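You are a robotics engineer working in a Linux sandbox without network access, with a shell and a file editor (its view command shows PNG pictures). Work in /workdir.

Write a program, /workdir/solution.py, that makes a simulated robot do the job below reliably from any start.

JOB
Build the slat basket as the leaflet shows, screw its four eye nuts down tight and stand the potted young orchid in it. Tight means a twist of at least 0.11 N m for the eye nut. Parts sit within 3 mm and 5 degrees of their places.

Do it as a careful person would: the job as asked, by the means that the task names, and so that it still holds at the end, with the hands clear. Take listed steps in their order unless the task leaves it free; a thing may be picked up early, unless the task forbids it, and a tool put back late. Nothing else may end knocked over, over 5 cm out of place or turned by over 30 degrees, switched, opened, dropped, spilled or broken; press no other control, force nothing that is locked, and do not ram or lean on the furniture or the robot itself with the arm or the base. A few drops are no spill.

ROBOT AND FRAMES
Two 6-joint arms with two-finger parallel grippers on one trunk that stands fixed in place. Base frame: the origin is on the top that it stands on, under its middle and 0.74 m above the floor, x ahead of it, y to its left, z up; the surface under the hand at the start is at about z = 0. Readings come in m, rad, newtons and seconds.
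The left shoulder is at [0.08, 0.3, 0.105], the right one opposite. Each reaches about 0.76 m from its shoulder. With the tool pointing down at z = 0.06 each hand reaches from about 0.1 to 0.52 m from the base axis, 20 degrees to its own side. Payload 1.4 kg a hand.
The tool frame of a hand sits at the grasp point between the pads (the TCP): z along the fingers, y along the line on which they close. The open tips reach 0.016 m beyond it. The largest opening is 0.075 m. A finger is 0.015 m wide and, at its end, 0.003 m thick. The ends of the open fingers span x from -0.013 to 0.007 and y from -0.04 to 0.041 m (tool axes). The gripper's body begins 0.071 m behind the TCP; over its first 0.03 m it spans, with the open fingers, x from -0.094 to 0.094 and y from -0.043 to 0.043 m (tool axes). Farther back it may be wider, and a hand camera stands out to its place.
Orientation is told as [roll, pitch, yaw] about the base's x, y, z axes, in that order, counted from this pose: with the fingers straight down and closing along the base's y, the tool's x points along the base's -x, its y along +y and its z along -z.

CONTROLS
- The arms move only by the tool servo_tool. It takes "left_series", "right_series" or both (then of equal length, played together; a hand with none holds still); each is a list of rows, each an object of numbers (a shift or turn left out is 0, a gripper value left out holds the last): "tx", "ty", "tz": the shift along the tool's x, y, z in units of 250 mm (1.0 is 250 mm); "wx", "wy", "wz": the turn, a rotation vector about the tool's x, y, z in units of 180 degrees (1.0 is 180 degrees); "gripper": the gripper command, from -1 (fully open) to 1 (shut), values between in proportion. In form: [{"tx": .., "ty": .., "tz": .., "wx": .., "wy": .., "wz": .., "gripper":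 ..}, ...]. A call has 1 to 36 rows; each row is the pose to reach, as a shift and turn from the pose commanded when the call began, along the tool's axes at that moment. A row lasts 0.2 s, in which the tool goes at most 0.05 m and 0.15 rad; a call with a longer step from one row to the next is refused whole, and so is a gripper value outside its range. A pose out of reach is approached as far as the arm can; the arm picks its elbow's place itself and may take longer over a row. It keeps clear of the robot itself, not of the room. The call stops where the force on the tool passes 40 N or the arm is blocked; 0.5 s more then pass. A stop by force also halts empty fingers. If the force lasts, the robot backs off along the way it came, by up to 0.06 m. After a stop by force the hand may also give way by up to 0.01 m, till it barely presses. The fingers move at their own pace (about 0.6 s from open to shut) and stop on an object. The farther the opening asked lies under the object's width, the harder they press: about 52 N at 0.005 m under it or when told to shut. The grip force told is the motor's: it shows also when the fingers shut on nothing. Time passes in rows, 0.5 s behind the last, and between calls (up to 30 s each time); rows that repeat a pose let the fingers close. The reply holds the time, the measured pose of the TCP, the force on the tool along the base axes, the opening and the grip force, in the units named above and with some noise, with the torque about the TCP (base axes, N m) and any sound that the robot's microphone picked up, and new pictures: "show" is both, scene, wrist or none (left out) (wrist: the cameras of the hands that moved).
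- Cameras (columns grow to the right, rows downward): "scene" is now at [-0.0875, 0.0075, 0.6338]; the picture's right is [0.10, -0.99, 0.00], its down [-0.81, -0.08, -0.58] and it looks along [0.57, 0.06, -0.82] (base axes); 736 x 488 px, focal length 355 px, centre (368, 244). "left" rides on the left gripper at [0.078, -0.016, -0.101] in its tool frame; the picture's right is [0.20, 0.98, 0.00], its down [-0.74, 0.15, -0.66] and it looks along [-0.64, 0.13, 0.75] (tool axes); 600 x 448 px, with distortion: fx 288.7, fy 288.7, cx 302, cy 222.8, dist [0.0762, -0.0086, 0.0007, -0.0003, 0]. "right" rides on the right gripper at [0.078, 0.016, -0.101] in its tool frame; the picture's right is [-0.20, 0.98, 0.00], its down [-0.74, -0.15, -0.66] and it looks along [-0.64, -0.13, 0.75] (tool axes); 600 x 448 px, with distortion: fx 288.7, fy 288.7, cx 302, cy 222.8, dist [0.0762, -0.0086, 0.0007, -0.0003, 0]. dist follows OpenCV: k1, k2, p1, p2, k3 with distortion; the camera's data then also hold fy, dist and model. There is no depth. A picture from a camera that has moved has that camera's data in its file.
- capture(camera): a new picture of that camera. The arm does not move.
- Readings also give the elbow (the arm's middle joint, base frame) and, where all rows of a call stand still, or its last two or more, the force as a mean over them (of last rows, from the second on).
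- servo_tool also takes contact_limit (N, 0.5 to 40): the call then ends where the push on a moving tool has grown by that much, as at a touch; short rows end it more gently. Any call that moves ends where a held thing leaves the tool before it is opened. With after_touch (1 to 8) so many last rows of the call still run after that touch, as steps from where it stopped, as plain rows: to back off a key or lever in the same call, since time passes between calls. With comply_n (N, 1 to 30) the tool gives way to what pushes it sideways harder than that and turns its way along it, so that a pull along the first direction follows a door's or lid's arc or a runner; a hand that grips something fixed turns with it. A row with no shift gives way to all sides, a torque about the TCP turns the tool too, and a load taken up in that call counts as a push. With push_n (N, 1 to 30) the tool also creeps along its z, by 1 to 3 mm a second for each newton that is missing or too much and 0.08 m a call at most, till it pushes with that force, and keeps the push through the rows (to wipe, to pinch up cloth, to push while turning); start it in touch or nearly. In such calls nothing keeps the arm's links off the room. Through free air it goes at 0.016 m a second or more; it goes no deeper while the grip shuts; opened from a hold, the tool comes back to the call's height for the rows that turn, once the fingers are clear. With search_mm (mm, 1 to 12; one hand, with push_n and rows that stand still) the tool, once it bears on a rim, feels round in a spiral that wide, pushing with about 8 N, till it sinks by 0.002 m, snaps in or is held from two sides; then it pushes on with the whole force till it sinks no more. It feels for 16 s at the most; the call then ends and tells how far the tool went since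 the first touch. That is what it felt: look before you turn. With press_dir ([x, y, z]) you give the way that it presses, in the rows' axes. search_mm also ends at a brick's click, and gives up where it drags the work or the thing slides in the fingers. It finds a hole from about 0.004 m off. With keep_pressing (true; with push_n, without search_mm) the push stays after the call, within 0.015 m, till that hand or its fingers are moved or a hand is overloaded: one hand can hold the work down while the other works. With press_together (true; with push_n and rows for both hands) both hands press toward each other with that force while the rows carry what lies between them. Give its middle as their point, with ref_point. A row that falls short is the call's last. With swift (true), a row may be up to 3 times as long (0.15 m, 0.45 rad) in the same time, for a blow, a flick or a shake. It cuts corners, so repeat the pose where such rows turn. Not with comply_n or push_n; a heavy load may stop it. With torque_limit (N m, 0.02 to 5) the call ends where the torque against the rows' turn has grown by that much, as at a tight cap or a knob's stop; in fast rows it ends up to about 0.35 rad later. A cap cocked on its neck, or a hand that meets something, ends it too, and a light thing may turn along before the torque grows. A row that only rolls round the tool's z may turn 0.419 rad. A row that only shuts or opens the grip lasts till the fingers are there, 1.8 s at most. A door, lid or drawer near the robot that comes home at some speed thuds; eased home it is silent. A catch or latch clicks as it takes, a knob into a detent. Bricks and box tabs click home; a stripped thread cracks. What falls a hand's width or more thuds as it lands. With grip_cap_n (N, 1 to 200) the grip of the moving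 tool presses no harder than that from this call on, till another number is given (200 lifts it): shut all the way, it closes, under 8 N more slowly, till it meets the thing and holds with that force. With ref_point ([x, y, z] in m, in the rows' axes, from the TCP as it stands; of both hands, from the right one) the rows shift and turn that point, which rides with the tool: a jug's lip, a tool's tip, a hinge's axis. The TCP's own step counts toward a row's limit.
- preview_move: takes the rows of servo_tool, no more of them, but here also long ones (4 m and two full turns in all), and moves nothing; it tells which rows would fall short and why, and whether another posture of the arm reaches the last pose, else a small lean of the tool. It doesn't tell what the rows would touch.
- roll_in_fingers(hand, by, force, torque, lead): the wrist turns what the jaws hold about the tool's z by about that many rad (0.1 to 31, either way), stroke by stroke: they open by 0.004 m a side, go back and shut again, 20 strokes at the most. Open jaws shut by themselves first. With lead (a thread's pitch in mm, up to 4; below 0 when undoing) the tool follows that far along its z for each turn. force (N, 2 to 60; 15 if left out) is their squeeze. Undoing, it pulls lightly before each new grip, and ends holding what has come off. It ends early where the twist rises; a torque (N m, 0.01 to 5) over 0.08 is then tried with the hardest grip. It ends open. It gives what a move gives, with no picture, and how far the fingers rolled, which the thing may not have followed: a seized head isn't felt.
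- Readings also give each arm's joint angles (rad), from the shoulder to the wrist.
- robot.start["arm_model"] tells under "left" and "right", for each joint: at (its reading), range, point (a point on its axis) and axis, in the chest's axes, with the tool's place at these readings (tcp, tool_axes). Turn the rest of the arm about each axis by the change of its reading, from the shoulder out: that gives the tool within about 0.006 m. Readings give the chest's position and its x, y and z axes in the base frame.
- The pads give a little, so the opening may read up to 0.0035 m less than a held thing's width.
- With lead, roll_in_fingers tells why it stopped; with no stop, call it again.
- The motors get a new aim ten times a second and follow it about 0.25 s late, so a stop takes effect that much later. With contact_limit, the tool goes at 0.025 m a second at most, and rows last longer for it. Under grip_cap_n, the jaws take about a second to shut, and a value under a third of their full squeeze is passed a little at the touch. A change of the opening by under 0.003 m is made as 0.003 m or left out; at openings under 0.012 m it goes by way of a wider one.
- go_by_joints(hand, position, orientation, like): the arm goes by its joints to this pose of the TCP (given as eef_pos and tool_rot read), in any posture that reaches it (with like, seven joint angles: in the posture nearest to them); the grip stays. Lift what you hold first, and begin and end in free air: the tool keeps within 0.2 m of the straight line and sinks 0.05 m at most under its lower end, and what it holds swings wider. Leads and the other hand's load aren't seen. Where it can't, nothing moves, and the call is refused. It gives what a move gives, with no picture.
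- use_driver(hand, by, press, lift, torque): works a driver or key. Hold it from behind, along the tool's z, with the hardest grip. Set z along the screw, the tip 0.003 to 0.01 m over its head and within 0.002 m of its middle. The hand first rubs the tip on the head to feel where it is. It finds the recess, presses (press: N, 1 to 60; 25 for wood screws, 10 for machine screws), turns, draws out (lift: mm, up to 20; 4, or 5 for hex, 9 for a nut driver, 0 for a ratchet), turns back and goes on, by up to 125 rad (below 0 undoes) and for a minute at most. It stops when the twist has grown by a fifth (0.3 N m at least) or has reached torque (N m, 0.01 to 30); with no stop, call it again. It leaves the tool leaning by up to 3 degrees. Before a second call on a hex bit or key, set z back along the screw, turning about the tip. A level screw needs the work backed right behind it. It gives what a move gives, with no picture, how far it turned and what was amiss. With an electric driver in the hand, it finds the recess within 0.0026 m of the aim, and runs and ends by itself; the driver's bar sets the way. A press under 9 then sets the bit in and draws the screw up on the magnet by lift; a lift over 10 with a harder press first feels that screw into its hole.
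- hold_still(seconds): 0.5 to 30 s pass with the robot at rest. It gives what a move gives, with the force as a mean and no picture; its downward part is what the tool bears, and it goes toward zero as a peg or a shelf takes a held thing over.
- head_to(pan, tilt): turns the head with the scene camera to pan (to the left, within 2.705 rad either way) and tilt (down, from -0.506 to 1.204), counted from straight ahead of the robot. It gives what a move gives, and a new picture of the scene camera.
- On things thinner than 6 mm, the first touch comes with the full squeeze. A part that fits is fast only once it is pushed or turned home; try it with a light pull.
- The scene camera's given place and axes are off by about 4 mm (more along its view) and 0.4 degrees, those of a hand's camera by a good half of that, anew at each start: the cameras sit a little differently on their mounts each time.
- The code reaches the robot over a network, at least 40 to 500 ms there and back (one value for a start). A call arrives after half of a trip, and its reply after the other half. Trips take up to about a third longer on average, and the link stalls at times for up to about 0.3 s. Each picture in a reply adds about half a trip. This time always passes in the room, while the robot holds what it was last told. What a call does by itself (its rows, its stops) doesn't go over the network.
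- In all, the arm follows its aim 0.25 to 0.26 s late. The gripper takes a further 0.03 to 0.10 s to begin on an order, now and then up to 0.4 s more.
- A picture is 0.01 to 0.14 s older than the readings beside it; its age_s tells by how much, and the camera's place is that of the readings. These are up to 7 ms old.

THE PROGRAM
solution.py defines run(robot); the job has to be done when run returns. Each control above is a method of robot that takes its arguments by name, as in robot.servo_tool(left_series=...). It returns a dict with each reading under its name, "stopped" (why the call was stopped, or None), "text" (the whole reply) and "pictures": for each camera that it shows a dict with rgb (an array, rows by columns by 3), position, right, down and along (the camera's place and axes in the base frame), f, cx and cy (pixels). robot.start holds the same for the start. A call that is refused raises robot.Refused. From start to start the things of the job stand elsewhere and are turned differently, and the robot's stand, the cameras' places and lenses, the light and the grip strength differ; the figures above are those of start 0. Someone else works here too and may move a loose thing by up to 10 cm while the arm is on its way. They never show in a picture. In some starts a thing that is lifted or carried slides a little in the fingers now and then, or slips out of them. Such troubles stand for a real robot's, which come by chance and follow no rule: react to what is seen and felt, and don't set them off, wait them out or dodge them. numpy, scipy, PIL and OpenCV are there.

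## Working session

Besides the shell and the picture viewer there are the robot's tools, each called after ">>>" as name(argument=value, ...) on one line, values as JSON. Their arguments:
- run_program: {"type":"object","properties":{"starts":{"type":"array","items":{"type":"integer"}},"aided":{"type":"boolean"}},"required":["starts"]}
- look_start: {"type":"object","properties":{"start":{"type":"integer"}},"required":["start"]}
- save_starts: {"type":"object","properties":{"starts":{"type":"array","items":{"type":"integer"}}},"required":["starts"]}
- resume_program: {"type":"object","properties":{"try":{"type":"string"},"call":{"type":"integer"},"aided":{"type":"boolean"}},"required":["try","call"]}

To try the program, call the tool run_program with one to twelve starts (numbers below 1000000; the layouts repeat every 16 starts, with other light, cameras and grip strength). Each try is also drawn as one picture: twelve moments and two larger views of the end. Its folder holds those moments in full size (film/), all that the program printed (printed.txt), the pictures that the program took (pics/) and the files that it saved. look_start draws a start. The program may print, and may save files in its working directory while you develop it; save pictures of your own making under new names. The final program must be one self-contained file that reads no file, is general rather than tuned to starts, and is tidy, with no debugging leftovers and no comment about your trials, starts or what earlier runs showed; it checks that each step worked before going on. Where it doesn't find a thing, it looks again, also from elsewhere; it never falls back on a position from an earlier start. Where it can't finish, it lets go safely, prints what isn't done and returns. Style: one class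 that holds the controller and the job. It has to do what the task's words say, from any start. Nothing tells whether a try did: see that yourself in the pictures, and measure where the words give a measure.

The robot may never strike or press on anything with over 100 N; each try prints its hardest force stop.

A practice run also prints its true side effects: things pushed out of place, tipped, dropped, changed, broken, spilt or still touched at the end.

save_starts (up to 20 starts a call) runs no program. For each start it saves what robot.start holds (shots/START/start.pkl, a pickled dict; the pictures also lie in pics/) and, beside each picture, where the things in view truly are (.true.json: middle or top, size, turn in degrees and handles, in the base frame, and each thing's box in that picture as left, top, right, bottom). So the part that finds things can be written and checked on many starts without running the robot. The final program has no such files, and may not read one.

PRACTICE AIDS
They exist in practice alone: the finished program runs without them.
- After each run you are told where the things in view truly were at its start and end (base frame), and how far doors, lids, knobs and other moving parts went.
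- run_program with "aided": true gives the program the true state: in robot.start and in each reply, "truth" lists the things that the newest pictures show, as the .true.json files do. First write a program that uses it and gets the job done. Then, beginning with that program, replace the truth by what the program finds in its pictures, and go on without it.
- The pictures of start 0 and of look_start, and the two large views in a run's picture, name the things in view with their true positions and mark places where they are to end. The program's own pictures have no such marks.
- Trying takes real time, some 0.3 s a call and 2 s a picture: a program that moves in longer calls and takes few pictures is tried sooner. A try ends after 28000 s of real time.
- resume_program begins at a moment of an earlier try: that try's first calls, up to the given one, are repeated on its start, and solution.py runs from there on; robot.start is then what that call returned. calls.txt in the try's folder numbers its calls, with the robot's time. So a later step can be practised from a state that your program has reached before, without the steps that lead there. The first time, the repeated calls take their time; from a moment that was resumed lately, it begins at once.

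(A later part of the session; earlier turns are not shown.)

```bash
cd /workdir; cat src/b_vision.py src/m_arm.py
```

```text
# ---------------------------------------------------------------- pictures

def picture_pose(picture):
    axes = np.array([picture['right'], picture['down'], picture['along']]).T
    return frame(Rotation.from_matrix(axes).as_matrix(), picture['position'])


def make_view(picture, pose):
    """A picture prepared for matching, with the camera's pose and lens."""
    rgb = np.asarray(picture['rgb'], np.float32)
    return SimpleNamespace(
        pose=pose, focal=np.array([picture['f'], picture.get('fy', picture['f'])]),
        centre=np.array([picture['cx'], picture['cy']]), lens=np.array(picture.get('dist', np.zeros(5)), float),
        rgb=rgb, tones=cv2.GaussianBlur(16 * np.sqrt(rgb), (0, 0), 0.7), colours=colour_maps(rgb),
        open=np.ones(rgb.shape[:2], np.uint8))


def colour_maps(rgb):
    """For each part colour, how well each pixel matches it (0 to 1), judged against the green top."""
    logs = np.log(cv2.GaussianBlur(rgb, (0, 0), 0.8) + 6)
    red, yellow = logs[..., 0] - logs[..., 1], logs[..., 1] - logs[..., 2]
    top = (red < np.percentile(red, 25)) & (logs[..., 1] > 3.3)
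    if top.any():
        red, yellow = red - np.median(red[top]), yellow - np.median(yellow[top])

    def above(values, limit, softness):
        return np.clip((values - limit) / softness + 0.5, 0, 1)

    warm = above(red + 0.6 * yellow, 0.27, 0.1)
    brass = above(yellow - 0.5 * red, 0.25, 0.12) * above(red, 0.1, 0.1)
    ruddy = above(red - yellow, 0.21, 0.1)
    maps = {NOTHING: 1 - warm, PALE: warm * (1 - ruddy) * (1 - brass), DARK: warm * ruddy, BRASS: brass,
            GREEN: above(-abs(red + 0.02), -0.1, 0.04) * above(-abs(yellow), -0.2, 0.08)}
    return np.stack([maps[k] for k in range(len(maps))]).astype(np.float32)


def project(view, points):
    """Pixels of points given in the base frame; far outside the picture where they are out of view."""
    local = (points - view.pose[:3, 3]) @ view.pose[:3, :3]
    depth = np.maximum(local[..., 2], 1e-3)
    x, y = np.clip(local[..., 0] / depth, -2, 2), np.clip(local[..., 1] / depth, -2, 2)
    k1, k2, p1, p2, k3 = view.lens
    r2 = np.minimum(x * x + y * y, 3)
    gain = 1 + r2 * (k1 + r2 * (k2 + r2 * k3))
    bent = np.stack([x * gain + 2 * p1 * x * y + p2 * (r2 + 2 * x * x),
                     y * gain + p1 * (r2 + 2 * y * y) + 2 * p2 * x * y], axis=-1)
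    return bent * view.focal + view.centre


def sample(image, pixels):
    pixels = pixels.astype(np.float32)
    grid = pixels if pixels.ndim == 3 else pixels[:, None]
    values = cv2.remap(image, grid, None, cv2.INTER_LINEAR, borderMode=cv2.BORDER_CONSTANT)
    return values if pixels.ndim == 3 else values[:, 0]


def cover(view, points, margin):
    """Mark the picture as hidden behind the convex body with these corners."""
    hull = cv2.convexHull(np.round(project(view, points)).astype(np.int32))
    cv2.fillConvexPoly(view.open, hull, 0)
    cv2.polylines(view.open, [hull], True, 0, 2 * margin + 1)


def in_sight(view, points, others=()):
    """Which points lie in the picture and are hidden neither by the robot nor by the other things."""
    pixels = project(view, points)
    height, width = view.open.shape
    seen = (pixels > 4).all(1) & (pixels < [width - 5, height - 5]).all(1) & (points[:, 2] > -0.02)
    seen &= sample(view.open, pixels) > 0
    for shape, pose in others:
        back = inv(pose)
        eye, local = place(back, view.pose[:3, 3]), place(back, points)
        for shift in 0.0015 * np.vstack([view.pose[:3, :2].T, -view.pose[:3, :2].T]) @ pose[:3, :3]:
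            seen &= cast(shape, eye, local + shift)[0] > 1
    return seen


def probes(view, shape, pose, others=()):
    """Points (in the shape's frame) just either side of its edges, with the colour due there."""
    eye = place(inv(pose), view.pose[:3, 3])
    points, tangents = outline(shape, eye)
    reach = np.maximum(0.0018, 1.6 * norm(points - eye, axis=1, keepdims=True) / view.focal[0])
    side = unit(np.cross(tangents, points - eye)) * reach
    points = np.vstack([points + side, points - side])
    points = points[in_sight(view, place(pose, points), others)]
    colours = cast(shape, eye, points)[1]
    return points[colours != ANY], colours[colours != ANY]


def colour_match(view, points, colours, poses):
    """For each pose, the mean over the due colours of how well the picture shows them."""
    pixels = project(view, place(poses, points))
    seen = sample(view.open, pixels)
    kinds = [k for k in np.unique(colours) if (colours == k).sum() > 3]
    weights = np.sqrt([(colours == k).sum() for k in kinds])
    scores = [np.where(seen[:, colours == k], sample(view.colours[k], pixels[:, colours == k]), 0.4).mean(1)
              for k in kinds]
    return weights @ np.array(scores) / weights.sum() if kinds else np.zeros(len(poses))


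def rough_poses(view, shape, guess, covariance, others, rng):
    """A few poses near the guess at which the shape's colours match the picture best."""
    points, colours = probes(view, shape, guess, others)
    if len(points) < 20:
        return []
    few = rng.permutation(len(points))[:300]
    points, colours = points[few], colours[few]
    root = np.linalg.cholesky(covariance)

    def merit(draws):
        return colour_match(view, points, colours, nudge(guess, draws @ root.T)) - 0.002 * (draws ** 2).sum(1)

    draws = 1.3 * rng.normal(size=(1200, 6))
    draws = draws[np.argsort(-merit(draws))[:60]]
    spots = project(view, place(nudge(guess, draws @ root.T), points[:20]))
    found, left = [], np.ones(len(draws), bool)
    while left.any() and len(found) < 3:
        best = np.argmax(left)
        left &= norm(spots - spots[best], axis=2).mean(1) > 6
        draw = draws[best]
        for size in (0.5, 0.3, 0.2, 0.1):
            near = draw + size * rng.normal(size=(120, 6)) * (np.arange(120) > 0)[:, None]
            draw = near[np.argmax(merit(near))]
        found.append(nudge(guess, root @ draw))
    return found


def find_edges(view, pixels, normals, radius):
    """Along each normal, the distance to the clearest colour step nearby and its strength."""
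    steps = np.arange(-radius - 1, radius + 1.01, 0.5)
    line = pixels[:, None] + steps[None, :, None] * normals[:, None]
    along = (normals[:, ::-1] * [-1, 1])[:, None]
    profile = sum(sample(view.tones, line + k * along) for k in (-1, 0, 1)) / 3
    slope, steps = norm(profile[:, 2:] - profile[:, :-2], axis=2), steps[1:-1]
    peaks = (slope[:, 1:-1] >= slope[:, :-2]) & (slope[:, 1:-1] >= slope[:, 2:])
    merit = peaks * np.sqrt(slope[:, 1:-1]) * np.exp(-0.5 * (steps[1:-1] / radius) ** 2)
    rows, best = np.arange(len(pixels)), merit.argmax(1) + 1
    before, at, after = slope[rows, best - 1], slope[rows, best], slope[rows, best + 1]
    fine = 0.25 * (before - after) / np.minimum(before - 2 * at + after, -1e-6)
    return steps[best] + np.clip(fine, -0.5, 0.5), at * peaks.any(1)


def refine(view, shape, pose, guess, covariance, others=(), radii=(5, 4, 3, 2, 2, 1.5, 1.5)):
    """Pull the shape's edges onto those of the picture, starting from the pose."""
    prior = inv(covariance)
    for radius in radii:
        points, tangents = outline(shape, place(inv(pose), view.pose[:3, 3]))
        points, tangents = place(pose, points), tangents @ pose[:3, :3].T
        seen = in_sight(view, points, others) & ((points[:, 2] > 0.004) | (not shape.boxes))
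        if seen.sum() < 15:
            return None
        points, tangents = points[seen], tangents[seen]
        pixels = project(view, points)
        slopes = np.stack([project(view, points + 1e-5 * axis) - pixels for axis in EYE], axis=2) / 1e-5
        normals = unit(np.einsum('nij,nj->ni', slopes, tangents)[:, ::-1] * [1, -1])
        gaps, strength = find_edges(view, pixels, normals, radius)
        push = np.einsum('ni,nij->nj', normals, slopes)
        rows = np.c_[np.cross(points - pose[:3, 3], push), push]
        trust = np.clip((strength - 1.5) / 6, 0, 1) / EDGE_NOISE ** 2
        step = np.zeros(6)
        for scale in (radius / 2, radius / 3, radius / 4):
            weights = trust / (1 + ((gaps - rows @ step) / scale) ** 2)
            information = rows.T @ (rows * weights[:, None])
            step = np.linalg.solve(information + prior, rows.T @ (weights * gaps) - prior @ offset(guess, pose))
        pose = nudge(pose, step)
    shift = offset(guess, pose)
    on_edge = (abs(gaps - rows @ step) < 0.7) & (strength > 2.5)
    colour = colour_match(view, *probes(view, shape, pose, others), pose[None])[0]
    return SimpleNamespace(pose=pose, information=information, count=len(points), edges=on_edge.mean(),
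                           colour=colour, surprise=shift @ prior @ shift)


def locate(view, shape, guess, covariance, others=(), rough=True):
    """The best fit of the shape near the guess, or None if the picture doesn't show it there."""
    starts = [guess]
    if rough:
        starts += rough_poses(view, shape, guess, covariance, others, np.random.default_rng(0))
    fits = [refine(view, shape, start, guess, covariance, others) for start in starts]
    fits = [fit for fit in fits if fit and fit.edges > 0.5 and fit.colour > 0.5 and fit.surprise < 60]
    return max(fits, key=lambda fit: merit(fit) - 0.002 * fit.surprise, default=None)


# ---------------------------------------------------------------- the table from above

def from_above(view, images, level, hidden):
    """Pictures laid out over the grid at a height, with a stand-in value where the view is blocked."""
    pixels = project(view, GRID + level * UP)
    seen = sample(view.open, pixels) > 0
    return [np.where(seen, sample(image, pixels), np.float32(hidden)) for image in images]


def cells(points):
    """Rows and columns of the grid under these points."""
    index = np.rint((points[..., :2] - GRID[0, 0, :2]) / CELL).astype(int)
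    return np.clip(index[..., 0], 0, GRID.shape[0] - 1), np.clip(index[..., 1], 0, GRID.shape[1] - 1)


def disc(radius):
    return cv2.getStructuringElement(cv2.MORPH_ELLIPSE, (2 * round(radius / CELL) + 1,) * 2)


def distances(free):
    """How far each cell is from the nearest one that isn't free."""
    return CELL * cv2.distanceTransform(free.astype(np.uint8), cv2.DIST_L2, 5)


def stamp(heights, points):
    """Raise a height map to the top of a convex body."""
    mask = np.zeros(heights.shape, np.uint8)
    cv2.fillConvexPoly(mask, cv2.convexHull(np.stack(cells(points)[::-1], axis=1).astype(np.int32)), 1)
    np.maximum(heights, mask * np.float32(points[:, 2].max()), out=heights)


def sightings(view, patches, colour, level, within, ground=0.0):
    """Feet, the likeliest first, at which the patches show in the colour and the colour ends round them."""
    inner, green = from_above(view, view.colours[[colour, GREEN]], level, 0.4)
    outer = green if ground == 0 and len(patches) == 1 else 1 - inner
    patches = np.array(patches)
    size = int((norm(abs(patches[:, :2]) + patches[:, 2:], axis=1).max() + 0.03) / CELL)
    around = CELL * np.stack(np.mgrid[-size:size + 1, -size:size + 1], axis=-1)
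    yaws = np.arange(0, np.pi, np.pi / 36) if patches.max() > 0.03 else np.zeros(1)
    scores = []
    for yaw in yaws:
        gaps = (abs((around @ about(2, yaw)[:2, :2])[:, :, None] - patches[:, :2]) - patches[:, 2:]).max(3).min(2)
        core, rim = gaps < 0, (gaps > (0.012 if len(patches) == 1 else 0.002)) & (gaps < 0.024)
        scores.append(cv2.filter2D(inner, -1, core / core.sum()) + 0.6 * cv2.filter2D(outer, -1, rim / rim.sum()))
    best, which = np.max(scores, axis=0) * within, np.argmax(scores, axis=0)
    rows, columns = np.nonzero((best == cv2.dilate(best, disc(0.024))) & (best > 0.75))
    order = np.argsort(-best[rows, columns])
    return [flat(*GRID[i, j, :2], yaws[which[i, j]], ground) for i, j in zip(rows[order], columns[order])]


def holes_show(view, pose):
    """How much darker than the wood beside them the places of a slat's upper holes are."""
    up = np.sign(pose[2, 2]) * LAYER / 2
    holes, beside = (place(pose, [(-x, 0, up), (x, 0, up)]) for x in (SPAN / 2, SPAN / 2 - 0.012))
    seen = in_sight(view, holes) & in_sight(view, beside)
    light = [sample(view.rgb.sum(2), project(view, points)) + 10 for points in (holes, beside)]
    return (1 - light[0] / light[1])[seen].max() if seen.any() else None


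def merit(fit):
    return fit.edges + fit.colour


def identify(view, forms, foot, doubt, others=()):
    """Which of a part's forms the picture shows near this foot, and just where; or None."""
    starts = []
    for form in forms:
        if form.shape.boxes or not form.period:
            starts.append((form, foot @ form.rest))
            continue
        shifts = nudge(np.eye(4), [(0, 0, 0, x, y, 0) for x, y in itertools.product(np.arange(-3, 4) * 0.002, repeat=2)])
        ranked = []
        for yaw in np.arange(0, form.period, np.pi / 12):
            pose = foot @ flat(0, 0, yaw) @ form.rest
            points, colours = probes(view, form.shape, pose, others)
            if len(points) > 20:
                scores = colour_match(view, points, colours, shifts @ pose)
                ranked.append((scores.max(), form, shifts[scores.argmax()] @ pose))
        starts += [entry[1:] for entry in sorted(ranked, key=lambda entry: -entry[0])[:3]]
    found = []
    for form, pose in starts:
        fit = locate(view, form.shape, pose, doubt + spread(0.002, 0.08, 0.003, 0.0005), others, rough=not form.shape.beads)
        if fit:
            found.append(SimpleNamespace(form=form, foot=levelled(fit.pose @ inv(form.rest)), merit=merit(fit)))
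    return max(found, key=lambda thing: thing.merit, default=None)


def fixtures(view):
    """Heights of what else stands on the table, and of the walls: whatever isn't seen to be green
    top, as high as it could be for all that the view shows."""
    green = from_above(view, [view.colours[GREEN]], 0, 0)[0] > 0.5
    _, labels, stats, _ = cv2.connectedComponentsWithStats(cv2.erode(green.astype(np.uint8), disc(0.008)))
    large = (labels > 0) & (stats[labels, cv2.CC_STAT_AREA] > 0.01 / CELL ** 2)
    if not large.any():
        raise Setback('the table top is not in view')
    room = np.zeros(green.shape, np.float32)
    stamp(room, np.vstack([GRID[large], GRID[large] - EYE[0]]) + UP)
    room = cv2.dilate(room, disc(0.008)) > 0
    taken = (from_above(view, [view.colours[GREEN]], 0, 1)[0] < 0.5) & room & (GRID[..., 0] > 0.1)
    taken = cv2.morphologyEx(taken.astype(np.uint8), cv2.MORPH_OPEN, disc(0.008)) > 0
    heights, standing = np.zeros(green.shape, np.float32), taken
    for level in np.arange(0.01, 0.3, 0.01):
        heights[standing] = level
        standing = standing & (from_above(view, [view.colours[GREEN]], level, 0)[0] < 0.5)
    return np.where(room, np.minimum(heights, 0.03 + 2.5 * distances(taken)), np.float32(1))
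class BasketBuilder:
    """Controls both arms and does the job."""

    def __init__(self, robot):
        self.robot = robot
        self.reply = robot.start
        self.arms = {hand: self.describe_arm(hand) for hand in HANDS}
        self.basket = SimpleNamespace(pose=None, seats=[], nuts={}, stand=0)
        self.stands = []

    # ------------------------------------------------------------ readings and calibration

    def describe_arm(self, hand):
        arm = arm_geometry(self.robot.start, hand)
        arm.aim = self.read_pose(hand)
        arm.mount = inv(arm.aim) @ picture_pose(self.robot.start['pictures'][hand])
        arm.errors, arm.doubt = np.zeros(len(ERROR_SIZES)), np.diag(ERROR_SIZES ** 2)
        arm.sightings, arm.load, arm.rests = [], None, 1
        return arm

    def call(self, control, **arguments):
        self.reply = {**self.reply, 'pictures': {}, **getattr(self.robot, control)(**arguments)}
        return self.reply

    def read_pose(self, hand):
        rotation = Rotation.from_euler('xyz', self.reply[hand + '_tool_rot']).as_matrix() @ DOWN
        return frame(rotation, self.reply[hand + '_eef_pos'])

    def angles(self, hand):
        arm = self.arms[hand]
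        return true_angles(arm, inverse(arm, self.read_pose(hand))[0], arm.errors)

    def tool(self, hand):
        """Where the tool is, as far as the calibration tells."""
        return forward(self.arms[hand], self.angles(hand))[0]

    def opening(self, hand):
        return self.reply[hand + '_grip_width']

    def motor_angles(self, hand, angles):
        """What the motors have to read for the joints to be at these angles."""
        arm = self.arms[hand]
        read = np.array(angles, float)
        for _ in range(3):
            read = read + angles - true_angles(arm, read, arm.errors)
        return read

    def look(self, hand):
        """The hand camera's view, from the last reply if that holds one."""
        if hand not in self.reply.get('pictures', {}):
            self.call('capture', camera=hand)
        arm, picture = self.arms[hand], self.reply['pictures'][hand]
        read = inverse(arm, picture_pose(picture) @ inv(arm.mount))[0]
        view = make_view(picture, camera_pose(arm, read, arm.errors))
        view.hand, view.read = hand, read
        view.tool = forward(arm, true_angles(arm, read, arm.errors))[0]
        for side in (-1, 1):
            finger = (FINGER + [0, self.opening(hand) / 2 + 0.001, 0]) * [1, side, 1]
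            cover(view, place(view.tool, finger), 3)
        cover(view, place(view.tool, RAIL), 5)
        return view

    def seen_doubt(self, view, pose):
        """Covariance of where a thing of known pose appears, owing to the arm's errors and play."""
        arm = self.arms[view.hand]
        relative = inv(view.pose) @ pose
        slopes = np.array([offset(pose, camera_pose(arm, view.read, arm.errors + 1e-4 * one) @ relative)
                           for one in np.eye(len(ERROR_SIZES))]).T / 1e-4
        play = slopes[:, :6] * PLAY
        return slopes @ arm.doubt @ slopes.T + play @ play.T + spread(0.001, 0.001, 0.0002, 0.0002)

    def calibrate(self, view, fit):
        """Take in a sighting of the basket; solve anew for the arm's errors and the basket's pose."""
        arm = self.arms[view.hand]
        doubt, arm.doubt = arm.doubt, 0 * arm.doubt
        noise = self.seen_doubt(view, fit.pose) + inv(fit.information + inv(spread(0.1, 0.1, 0.1, 0.1)))
        arm.doubt = doubt
        arm.sightings.append(SimpleNamespace(read=view.read, seen=inv(view.pose) @ fit.pose, stand=self.basket.stand,
                                             weight=np.linalg.cholesky(inv(noise)).T))
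        stands = sorted({sighting.stand for sighting in arm.sightings})
        which = [stands.index(sighting.stand) for sighting in arm.sightings]
        read, seen, weight = (np.array([getattr(sighting, name) for sighting in arm.sightings])
                              for name in ('read', 'seen', 'weight'))
        guesses, sizes = (np.array([self.stands[stand][k] for stand in stands]).ravel() for k in (0, 1))
        guesses, sizes = np.r_[0 * ERROR_SIZES, guesses], np.r_[ERROR_SIZES, sizes]
        count = len(ERROR_SIZES)

        def misfit(scaled):
            values = guesses + sizes * scaled
            poses = camera_pose(arm, read, values[:count]) @ seen
            due = values[count:].reshape(-1, 3)[which]
            steps = np.c_[rotvec(poses[:, :3, :3] @ about(2, -due[:, 2])), poses[:, :3, 3] - due * [1, 1, 0]]
            steps = np.einsum('nij,nj->ni', weight, steps)
            return np.r_[(steps / (1 + (steps ** 2).sum(1, keepdims=True) / 30) ** 0.25).ravel(), scaled]

        first = np.r_[arm.errors / ERROR_SIZES, np.zeros(len(sizes) - count)]
        result = least_squares(misfit, first, max_nfev=25)
        values = guesses + sizes * result.x
        arm.errors = values[:count]
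        arm.doubt = (inv(result.jac.T @ result.jac) * np.outer(sizes, sizes))[:count, :count]
        self.basket.pose = flat(*values[count:].reshape(-1, 3)[which[-1]])

    def basket_stands_at(self, pose, side, yaw):
        """Note a new place of the basket, known to within these errors."""
        self.basket.pose = flat(*pose[:2, 3], yaw_of(pose))
        self.basket.stand = len(self.stands)
        self.stands.append(([*pose[:2, 3], yaw_of(pose)], [side, side, yaw]))

    # ------------------------------------------------------------ moving

    def servo(self, hand, poses, opening=None, look=False, free=False, **options):
        """Play these poses (as the motors read them), one a row. True if nothing stopped the arm."""
        arm = self.arms[hand]
        for begin in range(0, len(poses), 36):
            part = poses[begin:begin + 36]
            rows = []
            for step in inv(arm.aim) @ np.array(part):
                values = np.r_[step[:3, 3] / 0.25, rotvec(step[:3, :3]) / np.pi]
                rows.append(dict(zip(('tx', 'ty', 'tz', 'wx', 'wy', 'wz'), values.tolist())))
                if opening is not None:
                    rows[-1]['gripper'] = float(np.clip(1 - 2 * opening / WIDEST, -1, 1))
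            show = 'wrist' if look and begin + 36 >= len(poses) else 'none'
            reply = self.call('servo_tool', **{hand + '_series': rows}, show=show, **options)
            if reply['stopped'] or 'out of reach' in reply['text']:
                arm.aim, arm.rests = self.read_pose(hand), 0
                return False
            arm.aim = part[-1]
        if free:
            arm.rests += 1
            arm.aim = nudge(arm.aim, offset(arm.aim, self.read_pose(hand)) / min(arm.rests, 12))
        return True

    def rows_along(self, hand, angles, pace):
        """Rows through these joint angles, spaced by the pace (1 is the fastest)."""
        arm = self.arms[hand]
        read = np.vstack([inverse(arm, arm.aim)[0], self.motor_angles(hand, angles)[1:]])
        fine = np.vstack([np.linspace(a, b, 20, endpoint=False) for a, b in zip(read, read[1:])] + [read[-1:]])
        poses = forward(arm, fine)[0]
        turns = norm(rotvec(poses[1:, :3, :3] @ np.swapaxes(poses[:-1, :3, :3], 1, 2)), axis=1)
        effort = np.maximum(norm(np.diff(poses[:, :3, 3], axis=0), axis=1) / 0.045, turns / 0.135)
        effort = np.r_[0, np.cumsum(effort / pace + 1e-9)]
        marks = np.linspace(0, effort[-1], int(effort[-1]) + 2)[1:]
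        return list(forward(arm, np.array([np.interp(marks, effort, joint) for joint in fine.T]).T)[0])

    def line(self, hand, goal, start=None):
        """Joint angles along the straight way to a pose, and their least distance from a limit."""
        start = self.tool(hand) if start is None else start
        step = offset(start, goal)
        count = 2 + int(max(norm(step[:3]) / 0.1, norm(step[3:]) / 0.01))
        angles, margins = inverse(self.arms[hand], nudge(start, np.linspace(0, 1, count)[:, None] * step))
        return angles, margins[1:].min()

    def move(self, hand, goal, pace=0.5, wait=0, **options):
        """Go straight to a pose."""
        rows = self.rows_along(hand, self.line(hand, goal)[0], pace)
        return self.servo(hand, rows + rows[-1:] * wait, **options)
```

```bash
cd /workdir; cat dev/exp.py dev/old_024.py dev/dbg.py dev/build.py
```

```text
from dbg import *
import time, sys
def watchdog(sec):
    import threading, os, signal
    def boom(*a): raise TimeoutError('watchdog')
    try: signal.signal(signal.SIGALRM,boom); signal.alarm(int(sec))
    except Exception as e: print('no alarm',e)
    def kill():
        time.sleep(sec+20); print('watchdog kill'); sys.stdout.flush(); os._exit(3)
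    threading.Thread(target=kill,daemon=True).start()
def down(x,y,z,yaw=0,tilt=0): return frame(about(2,yaw)@about(1,-tilt)@DOWN,(x,y,z))
class X(BasketBuilder):
    n=0
    def call(self,control,**kw):
        r=super().call(control,**kw); self.n+=1
        if r.get('truth'): self.truth=r['truth']
        with open('log.pkl','ab') as f: pickle.dump((self.n,control,{k:v for k,v in kw.items() if 'series' not in k},r),f)
        return r
    def say(s,h,tag=''):
        L=s.reply; std=('time_s','left_','right_','chest','head pan')
        ex=[l for l in L['text'].split('\n') if not l.startswith(std) and 'joints allow' not in l]
        e=offset(s.arms[h].aim,s.read_pose(h))
        print(s.n,tag,'tool',(s.tool(h)[:3,3]*1000).round(1),'err',np.degrees(e[:3]).round(1),(e[3:]*1000).round(1),'F',L[h+'_force'],'T',L[h+'_wrist_torque'],'w',L[h+'_grip_width'],L[h+'_gripper_force'],'t',L['time_s'],ex or '')
    def tr(s,name): return [(t['centre'],t['yaw'],t['tilt'],{k:v for k,v in t.items() if k not in('name','centre','yaw','tilt','size','foot_top_z')}) for t in s.truth if name in t['name']]
    def dump(s,name): pickle.dump({k:v for k,v in s.__dict__.items() if k not in('robot','reply')},open(name,'wb'))
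    @classmethod
    def resume(cls,robot,name):
        s=cls.__new__(cls); s.__dict__.update(pickle.load(open(name,'rb'))); s.robot=robot; s.reply=robot.start; return s
def readlog(f):
    out=[]
    with open(f,'rb') as g:
        for _ in range(100000):
            try: out.append(pickle.load(g))
            except EOFError: break
    return out
def quickcal(s,h):
    arm=s.arms[h]; t=[t for t in s.robot.start['truth'] if 'floor' in t['name']][0]
    if s.basket.pose is None: s.basket_stands_at(flat(*t['centre'][:2],np.radians(t['yaw'])),0.002,0.02)
    B=s.basket.pose; bs=basket_shape(); az=np.arctan2(*(B[:2,3]-arm.base[:2])[::-1])
    for yaw,tilt,back,z in[(0,0.2,-0.03,0.16),(1.2,0.0,-0.02,0.14),(0,0.6,0.02,0.15),(-1.2,0.0,-0.02,0.14),(0,0,-0.02,0.14)]:
        g=down(B[0,3]-back*np.cos(az+yaw),B[1,3]-back*np.sin(az+yaw),z,az+yaw,tilt)
        if inverse(arm,g)[1]<0.03: continue
        s.move(h,g,pace=1,look=True,opening=0.075,free=True)
        v=s.look(h); fit=locate(v,bs,s.basket.pose,s.seen_doubt(v,B)+spread(0,0.02,0.004,0))
        if fit: s.calibrate(v,fit)
def best(arm,poses): return max(poses,key=lambda g:inverse(arm,g)[1]-0.1*abs(inverse(arm,g)[0][5]))
def pr(tag,e): print('   ',tag,np.degrees(e[:3]).round(2),(e[3:]*1000).round(2))
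def pickslat(s,h,t):
    arm=s.arms[h]; sh=slat_shape(DARK if 'dark' in t['name'] else PALE); S=flat(*t['centre'][:2],np.radians(t['yaw']),0.0075)
    rel=frame(DOWN,(0.002,0,0.0115))
    S=max([S,S@flat(0,0,np.pi)],key=lambda S:-abs(inverse(arm,S@rel)[0][5]))
    s.move(h,raised(S@rel,0.105),pace=1,opening=0.04,free=True)
    for z in(0.04,):
        s.move(h,raised(S@rel,z),pace=0.7,look=True,free=True); v=s.look(h)
        fit=locate(v,sh,S,s.seen_doubt(v,S)+spread(0.002,0.03,0.004,0.001)); print(show(fit)); pr('slat',offset(S,fit.pose)); S=fit.pose
    s.move(h,S@rel,pace=0.3,wait=1); s.say(h,'down')
    s.servo(h,[arm.aim]*4,opening=0); s.say(h,'shut')
    held=inv(s.tool(h))@S
    s.move(h,raised(S@rel,0.105),pace=0.6,look=True,free=True); s.say(h,'up'); v=s.look(h)
    fit=locate(v,sh,v.tool@held,toolcov(v,[0.006,0.03,0.015,0.003,0.0015,0.002]),rough=False); print(show(fit)); held=inv(v.tool)@fit.pose; pr('held',offset(inv(rel),held))
    cv2.imwrite('held%d.png'%s.n,draw(v,[(sh,fit.pose)]))
    return sh,held
def placeslat(s,h,sh,held,layer,side,err=(0,0,0)):
    arm=s.arms[h]; B=s.basket.pose; bs=basket_shape(s.basket.seats)
    seat=max([seat_pose(layer,side),seat_pose(layer,side)@flat(0,0,np.pi)],key=lambda S:-abs(inverse(arm,B@S@inv(held))[0][5]))
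    over=lambda z: flat(*err)@frame(seat[:3,:3],(*seat[:2,3],z+0.0075))
    s.move(h,B@over(0.108)@inv(held),pace=1,free=True)
    for k in range(2):
        s.move(h,B@over(0.101)@inv(held),pace=0.3,look=True,wait=1); s.say(h,'over'); v=s.look(h)
        f=locate(v,sh,v.tool@held,spread(0.01,0.01,0.001,0.001),rough=False); pr('held '+show(f),offset(v.tool@held,f.pose)); held=inv(v.tool)@f.pose
        g=locate(v,bs,B,s.seen_doubt(v,B)+spread(0,0.005,0.001,0),others=[(sh,f.pose)],rough=False); pr('basket '+show(g),offset(B,g.pose)); B=g.pose
        print('    holes off',(place(inv(B)@f.pose,[[-0.052,0,-0.0075],[0.052,0,-0.0075]])-place(seat,[[-0.052,0,0],[0.052,0,0]])*[1,1,0]).round(4).ravel()*1000)
    cv2.imwrite('over%d.png'%s.n,draw(v,[(sh,f.pose),(bs,B)]))
    ok=s.move(h,B@over(0.088)@inv(held),pace=0.05,contact_limit=8); s.say(h,'on')
    ok=s.move(h,B@over(seat[2,3]-0.0075+0.002)@inv(held),pace=0.2,contact_limit=10,look=True); s.say(h,'down')
    s.servo(h,[arm.aim]*3,opening=0.03); s.say(h,'open')
    s.move(h,B@over(0.115)@inv(held),pace=0.6,look=True); s.say(h,'up'); print(s.tr('floor'),[t for t in s.tr(' slat') if t[0][2]>0.02])
    s.basket.seats.append((layer,side))
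def quiet(): sys.stdout=open('out.txt','w',buffering=1)
def lying(x,y,yaw): return flat(x,y,yaw,0.006)@frame(about(0,np.radians(103)))@frame(EYE,(0,0,-0.0183))
NUT=nut_shape()
def seenut(s,h,t):
    arm=s.arms[h]; N=lying(*t['centre'][:2],np.radians(t['yaw']))
    def grasp(N,k): 
        c=place(N,[0,0,EYE_HEIGHT]); return down(*c,yaw_of(N)+k*np.pi/2)
    k=max((1,-1),key=lambda k:-abs(inverse(arm,grasp(N,k))[0][5]))
    s.move(h,raised(grasp(N,k),0.125),pace=1,opening=0.05,free=True)
    s.move(h,raised(grasp(N,k),0.04),pace=0.7,look=True,free=True); v=s.look(h)
    fit=locate(v,NUT,N,s.seen_doubt(v,N)+spread(0.01,0.05,0.004,0.001)); pr('nut '+show(fit),offset(N,fit.pose))
    return fit.pose,grasp(fit.pose,k)
def settle(s,h,goal,within=0.0006,tries=5,look=False,verbose=True):
    arm=s.arms[h]
    for k in range(tries):
        miss=offset(s.tool(h),goal)
        if verbose: pr('  miss',miss)
        if norm(miss[3:5])<within and abs(miss[5])<2*within and norm(miss[:3])<0.008: return True
        s.servo(h,[nudge(arm.aim,miss)]*1)
    return False
def glide(s,h,goal,pace,wait=0,**kw):
    arm=s.arms[h]; trim=offset(s.read_pose(h),arm.aim); aim=arm.aim
    arm.aim=s.read_pose(h); rows=s.rows_along(h,s.line(h,goal)[0],pace); arm.aim=aim
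    rows=[nudge(r,trim) for r in rows]
    return s.servo(h,rows+rows[-1:]*wait,**kw)
def placeslat2(s,h,sh,held,layer,side):
    arm=s.arms[h]; B=s.basket.pose; bs=basket_shape(s.basket.seats)
    seat=max([seat_pose(layer,side),seat_pose(layer,side)@flat(0,0,np.pi)],key=lambda S:-abs(inverse(arm,B@S@inv(held))[0][5]))
    over=lambda z: frame(seat[:3,:3],(*seat[:2,3],z+0.0075))
    s.move(h,B@over(0.110)@inv(held),pace=1,free=True)
    def see():
        nonlocal held,B
        v=s.look(h)
        f=locate(v,sh,v.tool@held,toolcov(v,[0.002,0.02,0.01,0.002,0.001,0.001]),rough=False); held=inv(v.tool)@f.pose
        g=locate(v,bs,B,s.seen_doubt(v,B)+spread(0,0.005,0.001,0),others=[(sh,f.pose)],rough=False); pr('basket '+show(g),offset(B,g.pose)); B=g.pose
        print('    holes off',(place(inv(B)@f.pose,[[-0.052,0,-0.0075],[0.052,0,-0.0075]])-place(seat,[[-0.052,0,0],[0.052,0,0]])*[1,1,0]).round(4).ravel()*1000)
    s.move(h,B@over(0.103)@inv(held),pace=0.3,look=True,wait=1); s.say(h,'over'); see()
    glide(s,h,B@over(0.0995)@inv(held),pace=0.1)
    for attempt in range(8):
        miss=offset(s.tool(h),B@over(0.0985)@inv(held)); pr('miss',miss); miss[5]=max(miss[5],0) if attempt else 0
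        if attempt or norm(miss[3:5])>0.0005: s.servo(h,[nudge(arm.aim,miss)])
        ok=glide(s,h,B@over(0.086)@inv(held),pace=0.1,contact_limit=5,look=True); s.say(h,'on'); see()
        if ok: break
    else: raise RuntimeError('no')
    ok=s.move(h,B@over(seat[2,3]-0.0075+0.001)@inv(held),pace=0.2,contact_limit=10,look=True); s.say(h,'down')
    s.servo(h,[arm.aim]*3,opening=0.03); s.say(h,'open')
    s.move(h,B@over(0.115)@inv(held),pace=0.6,look=True); s.say(h,'up'); print(s.tr('floor'),[t for t in s.tr(' slat') if t[0][2]>0.02])
    s.basket.seats.append((layer,side)); s.basket.pose=flat(*B[:2,3],yaw_of(B))
def pickslat2(s,h,xy):
    for k in range(3):
        s.call('capture',camera='scene')
        T=[t for t in s.truth if t['name'].endswith(' slat') and t['centre'][2]<0.012]
        name=getattr(s,'want')
        T=[t for t in T if name in t['name']]
        t=min(T,key=lambda t:np.hypot(t['centre'][0]-xy[0],t['centre'][1]-xy[1])) if T else None
        if t is None or (k==0 and np.hypot(t['centre'][0]-xy[0],t['centre'][1]-xy[1])>0.03):
            t=min(json.load(open('/workdir/shots/9/pics/000_scene.true.json'))['things'],key=lambda t:np.hypot(t['centre'][0]-xy[0],t['centre'][1]-xy[1]))
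        print('pick',t['centre'],t['yaw'])
        try: return pickslat(s,h,t)
        except AttributeError: print('missed'); s.move(h,raised(s.tool(h),0.125-s.tool(h)[2,3]),opening=0.04,look=True); xy=min([t for t in s.truth if name+' slat' in t['name'] and t['centre'][2]<0.012],key=lambda t:np.hypot(t['centre'][0]-xy[0],t['centre'][1]-xy[1]))['centre']; s.miss=xy
def nutgrip(flip,ang,deep=0.0): return frame(about(0,ang)@about(2,flip*np.pi/2)@DOWN,(0,0,EYE_HEIGHT))@frame(EYE,(-0.001,0,-deep))
def jmove(s,h,goal,pace=1,**kw):
    arm=s.arms[h]; a,m=inverse(arm,goal); assert m>0,('reach',a,m)
    rows=s.rows_along(h,np.linspace(s.angles(h),a,6),pace); return s.servo(h,rows,**kw)
def seeheld(s,h,sh,held,tag='',cov=spread(0.03,0.03,0.002,0.002),rough=False):
    v=s.look(h); f=locate(v,sh,v.tool@held,cov,rough=rough)
    cv2.imwrite('v%03d_%s.png'%(s.n,tag),draw(v,[(sh,f.pose if f else v.tool@held)],text=tag+' '+show(f)))
    if not f: print('    NOT SEEN',tag); return held
    pr(tag+' '+show(f),offset(v.tool@held,f.pose)); return inv(v.tool)@f.pose
def seeat(s,h,sh,N,tag='',cov=spread(0.01,0.05,0.004,0.001),others=()):
    v=s.look(h); f=locate(v,sh,N,s.seen_doubt(v,N)+cov,others)
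    cv2.imwrite('v%03d_%s.png'%(s.n,tag),draw(v,[(sh,f.pose if f else N)],text=tag+' '+show(f)))
    if not f: print('    NOT SEEN',tag); return N
    pr(tag+' '+show(f),offset(N,f.pose)); return f.pose
def back(G,d): return G@frame(EYE,(0,0,-d))
def standnut(s,h,t,spot=(0.33,0.38)):
    arm=s.arms[h]
    N,G=seenut(s,h,t)
    G=G@frame(EYE,(-0.001,0,-0.014))
    s.move(h,G,pace=0.2,wait=1); s.say(h,'down')
    s.servo(h,[arm.aim]*4,opening=0); s.say(h,'shut'); held=inv(s.tool(h))@N; assert s.opening(h)>0.02
    s.move(h,raised(G,0.12),pace=0.7,look=True); held=seeheld(s,h,NUT,held,'held'); assert s.opening(h)>0.02
    N=max([lying(*spot,np.radians(a)) for a in(10,190)],key=lambda N:inverse(arm,N@inv(held))[1])
    jmove(s,h,raised(N@inv(held),0.12)); s.move(h,raised(N@inv(held),0.002),pace=0.4,wait=1); s.say(h,'put')
    s.servo(h,[arm.aim]*3,opening=0.045); s.move(h,raised(s.tool(h),0.06),look=True); print(s.tr('nut'))
    N=seeat(s,h,NUT,N,'lying')
    ang=np.radians(-63)
    flip=max((1,-1),key=lambda f:inverse(arm,N@nutgrip(f,ang,0.012))[1])
    rel=nutgrip(flip,ang,0.012)
    jmove(s,h,raised(N@rel,0.08),opening=0.045); s.move(h,back(N@rel,0.035),look=True,wait=1,free=True); N=seeat(s,h,NUT,N,'tilted')
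    s.move(h,N@rel,pace=0.2,wait=1); s.say(h,'down')
    s.servo(h,[arm.aim]*4,opening=0,look=True); s.say(h,'shut'); held=inv(s.tool(h))@N; held=seeheld(s,h,NUT,held,'held'); assert s.opening(h)>0.02
    s.move(h,raised(s.tool(h),0.05),pace=0.5,look=True); held=seeheld(s,h,NUT,held,'held'); print(s.tr('nut'))
    def stand(yaw): 
        P=flat(*spot,yaw)@frame(about(0,np.radians(14))); return raised(P,COLLAR/2*np.sin(np.radians(14)))
    S=max([stand(yaw_of(N)+a) for a in np.radians(np.arange(-60,61,10))],key=lambda S:inverse(arm,S@inv(held))[1]); print(inverse(arm,S@inv(held)))
    s.move(h,raised(S@inv(held),0.05),pace=1); s.move(h,raised(S@inv(held),0.006),pace=0.4,look=True,wait=1); s.say(h,'above'); print(s.tr('nut')); held=seeheld(s,h,NUT,held,'held')
    s.move(h,raised(S@inv(held),-0.005),pace=0.03,contact_limit=3,look=True); s.say(h,'touch'); print(s.tr('nut'),(s.tool(h)@held)[:3,3])
    s.servo(h,[arm.aim]*3,opening=0.045,look=True); print(s.tr('nut'))
    s.move(h,back(s.tool(h),0.04),pace=0.4,look=True); print(s.tr('nut'))
    N=seeat(s,h,NUT,flat(*S[:2,3],yaw_of(S)),'standing',spread(0.003,0.1,0.005,0.001))
    s.move(h,raised(s.tool(h),0.05),pace=0.8)
    return N
def takenut(s,h,N):
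    arm=s.arms[h]
    rel=frame(DOWN,(0,0,EYE_HEIGHT+0.007))@frame(EYE,(0,0,0))
    N=max([N,N@flat(0,0,np.pi)],key=lambda N:-abs(inverse(arm,N@rel)[0][5]))
    jmove(s,h,raised(N@rel,0.07),opening=0.03); s.move(h,raised(N@rel,0.035),look=True,wait=1,free=True); N=seeat(s,h,NUT,N,'top',spread(0.003,0.05,0.003,0.001))
    s.move(h,N@rel,pace=0.2,wait=1); settle(s,h,N@rel,0.0008,3); s.say(h,'down')
    s.servo(h,[arm.aim]*5,opening=0,look=True); s.say(h,'shut'); held=inv(s.tool(h))@N; held=seeheld(s,h,NUT,held,'held'); assert s.opening(h)>0.002
    s.move(h,raised(s.tool(h),0.11),pace=0.6,look=True); held=seeheld(s,h,NUT,held,'held'); print(s.tr('nut')); pr('rel',offset(inv(rel),held))
    return held
def ontorod(s,h,held,rod,roll=-1.6):
    arm=s.arms[h]; B=s.basket.pose; bs=basket_shape(s.basket.seats)
    yaw=min(np.radians(np.arange(0,360,3)),key=lambda a:abs(inverse(arm,B@flat(*RODS[rod],a,0.1)@inv(held))[0][5]-roll))
    over=lambda z:B@flat(*RODS[rod],yaw,z)@inv(held)
    jmove(s,h,over(0.112),free=True)
    def see():
        nonlocal held,B
        held=seeheld(s,h,NUT,held,'held',spread(0.02,0.02,0.001,0.001)); v=s.look(h)
        B=seeat(s,h,bs,B,'basket',spread(0,0.005,0.001,0),others=[(NUT,v.tool@held)])
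        print('    nut off',(inv(B)@v.tool@held)[:3,3].round(4)*1000-np.r_[RODS[rod]*1000,0], np.degrees(tilt_of(inv(B)@v.tool@held)))
    s.move(h,over(0.103),pace=0.3,look=True,wait=1); see(); settle(s,h,over(0.101),0.0005); see(); settle(s,h,over(0.101),0.0005)
    glide(s,h,over(0.088),pace=0.05,contact_limit=4,look=True); s.say(h,'on'); see(); print(s.tr('nut'))
    s.basket.pose=flat(*B[:2,3],yaw_of(B))
    return held
def rollby(s,h,ang,sink=0,step=0.3,**kw):
    arm=s.arms[h]; n=int(np.ceil(abs(ang)/step))
    return s.servo(h,[arm.aim@frame(about(2,ang*k/n),(0,0,sink*k/n)) for k in range(1,n+1)],**kw)
def ringgrip(flip,tilt):
    # lying nut frame -> tool; flip -1: camera toward collar (back low)
    R=about(0,np.radians(tilt-103))@about(2,flip*np.pi/2)@DOWN
    at=np.array([-0.0045 if flip<0 else 0.005,0,0.0135])
    return frame(R,EYE_HEIGHT*UP-R@at)
def ontable(N): return lying(*place(N,[0,0,0.0185])[:2],yaw_of(N))
def standnut2(s,h,t,spot=(0.41,0.41)):
    arm=s.arms[h]
    N,G=seenut(s,h,t)
    G=G@frame(EYE,(0,0,-0.0135))
    s.move(h,G,pace=0.2,wait=1); s.say(h,'down')
    s.servo(h,[arm.aim]*4,opening=0); s.say(h,'shut'); held=inv(s.tool(h))@N; assert s.opening(h)>0.02
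    s.move(h,raised(G,0.12),pace=0.7,look=True); held=seeheld(s,h,NUT,held,'held'); assert s.opening(h)>0.02
    N=max([lying(*spot,np.radians(a)) for a in(5,195)],key=lambda N:inverse(arm,N@inv(held))[1])
    jmove(s,h,raised(N@inv(held),0.12)); s.move(h,raised(N@inv(held),0.001),pace=0.4,wait=1); s.say(h,'put')
    s.servo(h,[arm.aim]*3,opening=0.045); s.move(h,raised(s.tool(h),0.06),look=True); print(s.tr('nut'))
    N=seeat(s,h,NUT,N,'lying'); N=ontable(N)
    flip,tilt=max(((1,47),(-1,33)),key=lambda f:inverse(arm,N@ringgrip(*f))[1]); rel=ringgrip(flip,tilt); print(flip,tilt,(N@rel).round(3))
    jmove(s,h,raised(N@rel,0.04),opening=0.045); s.move(h,raised(N@rel,0.025),look=True,wait=1,free=True); N=seeat(s,h,NUT,N,'tilted',spread(0.003,0.05,0.004,0.0003))
    s.move(h,raised(N@rel,0.005),pace=0.3,wait=1); settle(s,h,raised(N@rel,0.005),0.001,2)
    glide(s,h,raised(N@rel,-0.003),pace=0.05,contact_limit=3); s.say(h,'down'); pr('at',offset(N@rel,s.tool(h)))
    s.servo(h,[arm.aim]*4,opening=0,look=True); s.say(h,'shut'); held=inv(s.tool(h))@N; held=seeheld(s,h,NUT,held,'held'); assert 0.028>s.opening(h)>0.02
    s.move(h,raised(s.tool(h),0.035),pace=0.5,look=True); held=seeheld(s,h,NUT,held,'held'); print(s.tr('nut')); assert 0.028>s.opening(h)>0.02
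    def stand(yaw): 
        P=flat(*spot,yaw)@frame(about(0,np.radians(17))); return raised(P,COLLAR/2*np.sin(np.radians(17)))
    S=max([stand(yaw_of(N)+a) for a in np.radians([-30,-15,0])],key=lambda S:inverse(arm,raised(S@inv(held),0.04))[1]); print(inverse(arm,S@inv(held)))
    s.move(h,raised(S@inv(held),0.03),pace=1); s.move(h,raised(S@inv(held),0.006),pace=0.4,look=True,wait=1); s.say(h,'above'); print(s.tr('nut')); held=seeheld(s,h,NUT,held,'held')
    s.move(h,raised(S@inv(held),-0.005),pace=0.03,contact_limit=3,look=True); s.say(h,'touch'); print(s.tr('nut'),(s.tool(h)@held)[:3,3])
    s.servo(h,[arm.aim]*3,opening=0.045,look=True); print(s.tr('nut'))
    s.move(h,back(s.tool(h),0.04),pace=0.4,look=True); print(s.tr('nut')); assert s.tr('nut')[-1][2]<5 or any(t[2]<5 for t in s.tr('nut'))
    N=seeat(s,h,NUT,flat(*S[:2,3],yaw_of(S)),'standing',spread(0.003,0.1,0.005,0.001))
    s.move(h,raised(s.tool(h),0.05),pace=0.8)
    return N
def motorpose(s,h,poses):
    arm=s.arms[h]; return forward(arm,s.motor_angles(h,inverse(arm,np.array(poses))[0]))[0]
def raw(s,h,poses,grips,look=False,**kw):
    arm=s.arms[h]; rows=[]
    for step,g in zip(inv(arm.aim)@np.array(poses),grips):
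        values=np.r_[step[:3,3]/0.25,rotvec(step[:3,:3])/np.pi]
        rows.append(dict(zip(('tx','ty','tz','wx','wy','wz'),values.tolist())))
        if g is not None: rows[-1]['gripper']=float(1-2*g/WIDEST)
    r=s.call('servo_tool',**{h+'_series':rows},show='wrist' if look else 'none',**kw)
    arm.aim=s.read_pose(h) if r['stopped'] else poses[-1]
    return not r['stopped']

def toolcov(v,sig):
    R=np.kron(np.eye(2),v.tool[:3,:3]); return R@np.diag(np.square(sig))@R.T
import sys; sys.path.insert(0,'/workdir/dev')
from exp import *
def run(robot):
    watchdog(1200); quiet()
    s=X.resume(robot,'/workdir/runs/009_start9/state53.pkl'); h='left'; arm=s.arms[h]
    T=json.load(open('/workdir/shots/9/pics/000_scene.true.json'))['things']
    def near(T,x,y): return min(T,key=lambda t:np.hypot(t['centre'][0]-x,t['centre'][1]-y))
    for xy,layer,side in[((0.222,0.302),2,-1),((0.222,0.396),2,1),((0.163,0.153),3,1),((0.14,-0.033),3,-1)]:
        t=near(T,*xy)
        for k in range(3):
            try: sh,held=pickslat(s,h,t); break
            except AttributeError:
                print('missed'); s.move(h,raised(s.tool(h),0.135-s.tool(h)[2,3]),opening=0.04,look=True,wait=1)
                t=near([u for u in s.truth if u['name']==t['name'] and u['centre'][2]<0.012],*xy); print(t)
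        placeslat2(s,h,sh,held,layer,side)
    print('=========')
    t=near(T,0.172,0.04)
    rod=int(np.argmin(norm(place(s.basket.pose,np.c_[RODS,[0]*4])[:,:2]-[0.27,0.21],axis=1)))
    for k in range(4):
        try:
            N=standnut2(s,h,t); held=takenut(s,h,N); assert s.opening(h)>0.002
            held=ontorod(s,h,held,rod,roll=1.6); assert s.opening(h)>0.002; break
        except (AssertionError,AttributeError) as e:
            print('again',repr(e)); s.move(h,raised(s.tool(h),0.03),opening=0.05); jmove(s,h,down(0.36,0.38,0.13),look=True)
            t=near([u for u in s.truth if 'nut' in u['name']],0.4,0.4); print(t)
    def tr(): print('     ',[t for t in s.tr('nut') if t[0][2]>0.05],s.tr('floor'))
    N=s.tool(h)@held; N=flat(*N[:2,3],yaw_of(N),N[2,3]-0.001); n=8
    def stroke(n): return motorpose(s,h,[N@flat(0,0,-np.pi*i/n*0.999,-0.0004*i/n)@inv(held) for i in range(1,n+1)])
    for k in range(18):
        if k<9:
            ok=raw(s,h,stroke(8),[None]*8,look=k%4==0,torque_limit=0.15)
        else:
            P=[arm.aim]*3+list(stroke(16))
            ok=raw(s,h,P,[None]*len(P),look=True,torque_limit=0.2,push_n=22)
        s.say(h,'turned %d'%k); tr()
        if k>=9: print(s.reply['text'])
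        if not ok: break
        if k>=9:
            s.call('hold_still',seconds=0.5); s.say(h,'rest')
            for j in range(8):
                if s.reply['left_force'][2]<3: break
                arm.aim=s.read_pose(h); s.servo(h,[raised(arm.aim,min(0.004,s.reply['left_force'][2]*0.0002))]*2); s.say(h,'ease')
            arm.aim=s.read_pose(h)
        N=raised(N,-0.0004)
        Q=motorpose(s,h,[N@flat(0,0,-np.pi*i/n*0.999)@inv(held) for i in range(n-1,-1,-1)])
        raw(s,h,[arm.aim]+list(Q)+[Q[-1]]*2,[0.038]*(n+2)+[0],swift=True,look=k>=9); s.say(h,'again')
        if s.opening(h)<0.003 or s.opening(h)>0.008: break
    s.call('hold_still',seconds=1); s.say(h,'rest')
    for k in range(7):
        arm.aim=s.read_pose(h)
        P=[arm.aim]*4+[arm.aim@frame(about(2,0.03*i*(k+1)/2)) for i in (1,2,3,4,4,4,4,4)]
        raw(s,h,P,[None]*len(P),look=True,push_n=25); s.say(h,'more'); tr(); print(s.reply['left_joint angles'])
    print(s.reply['text'])
    arm.aim=s.read_pose(h)
    for j in range(10):
        if s.reply['left_force'][2]<3: break
        arm.aim=s.read_pose(h); s.servo(h,[raised(arm.aim,0.002)]*2); s.say(h,'ease')
    s.servo(h,[arm.aim]*2,opening=0.038,look=True); s.say(h,'open'); tr()
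    s.move(h,raised(s.tool(h),0.04),look=True); tr()
import os; os.environ.setdefault('OMP_NUM_THREADS','1'); os.environ.setdefault('OPENBLAS_NUM_THREADS','1')
from core import *
import json, pickle
np.set_printoptions(suppress=True,linewidth=170,precision=4)
def load(f):
    d=json.load(open(f[:-4]+'.json')); d['rgb']=cv2.imread(f)[:,:,::-1].copy(); return d
def draw(view,items,scale=2,box=None,text=None):
    im=cv2.resize(np.clip(view.rgb[:,:,::-1],0,255).astype(np.uint8),None,fx=scale,fy=scale,interpolation=cv2.INTER_CUBIC)
    cs,_=cv2.findContours(cv2.resize(view.open,None,fx=scale,fy=scale,interpolation=cv2.INTER_NEAREST),cv2.RETR_LIST,cv2.CHAIN_APPROX_SIMPLE); cv2.drawContours(im,cs,-1,(255,128,0),1)
    for k,(shape,pose) in enumerate(items):
        P=place(pose,outline(shape,place(inv(pose),view.pose[:3,3]))[0])
        if len(P)==0: continue
        P=P[in_sight(view,P)] 
        for u in project(view,P): cv2.circle(im,tuple(np.round((u+0.5)*scale-0.5).astype(int)),1,[(255,0,255),(255,255,0),(0,0,255)][k%3],-1)
    if box is not None:
        x,y,w,h=[int(v*scale) for v in box]; im=cv2.copyMakeBorder(im,h,h,w,w,0)[y+h:y+2*h,x+w:x+2*w].copy()
    if text: cv2.putText(im,text,(4,14),0,0.45,(0,255,255),1)
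    return im
def grid(ims,cols,out='/workdir/tmp/o.png'):
    H=max(i.shape[0] for i in ims); W=max(i.shape[1] for i in ims); M=np.zeros(((len(ims)+cols-1)//cols*H,cols*W,3),np.uint8)
    for k,i in enumerate(ims): M[k//cols*H:k//cols*H+i.shape[0],k%cols*W:k%cols*W+i.shape[1]]=i
    cv2.imwrite(out,M)
def show(fit): return 'none' if fit is None else 'n%d e%.2f c%.2f s%.1f'%(fit.count,fit.edges,fit.colour,fit.surprise)
import glob,sys
def build(out='/workdir/dev/core.py'):
    fs=['/workdir/src/_head.py']+sorted(glob.glob('/workdir/src/[a-z]*.py'))
    txt=''
    for f in fs:
        t=open(f).read().rstrip('\n')+'\n'
        txt+=('' if not txt else '\n' if t.startswith('    ') else '\n\n')+t
    open(out,'w').write(txt)
if __name__=='__main__': build(*sys.argv[1:])
```

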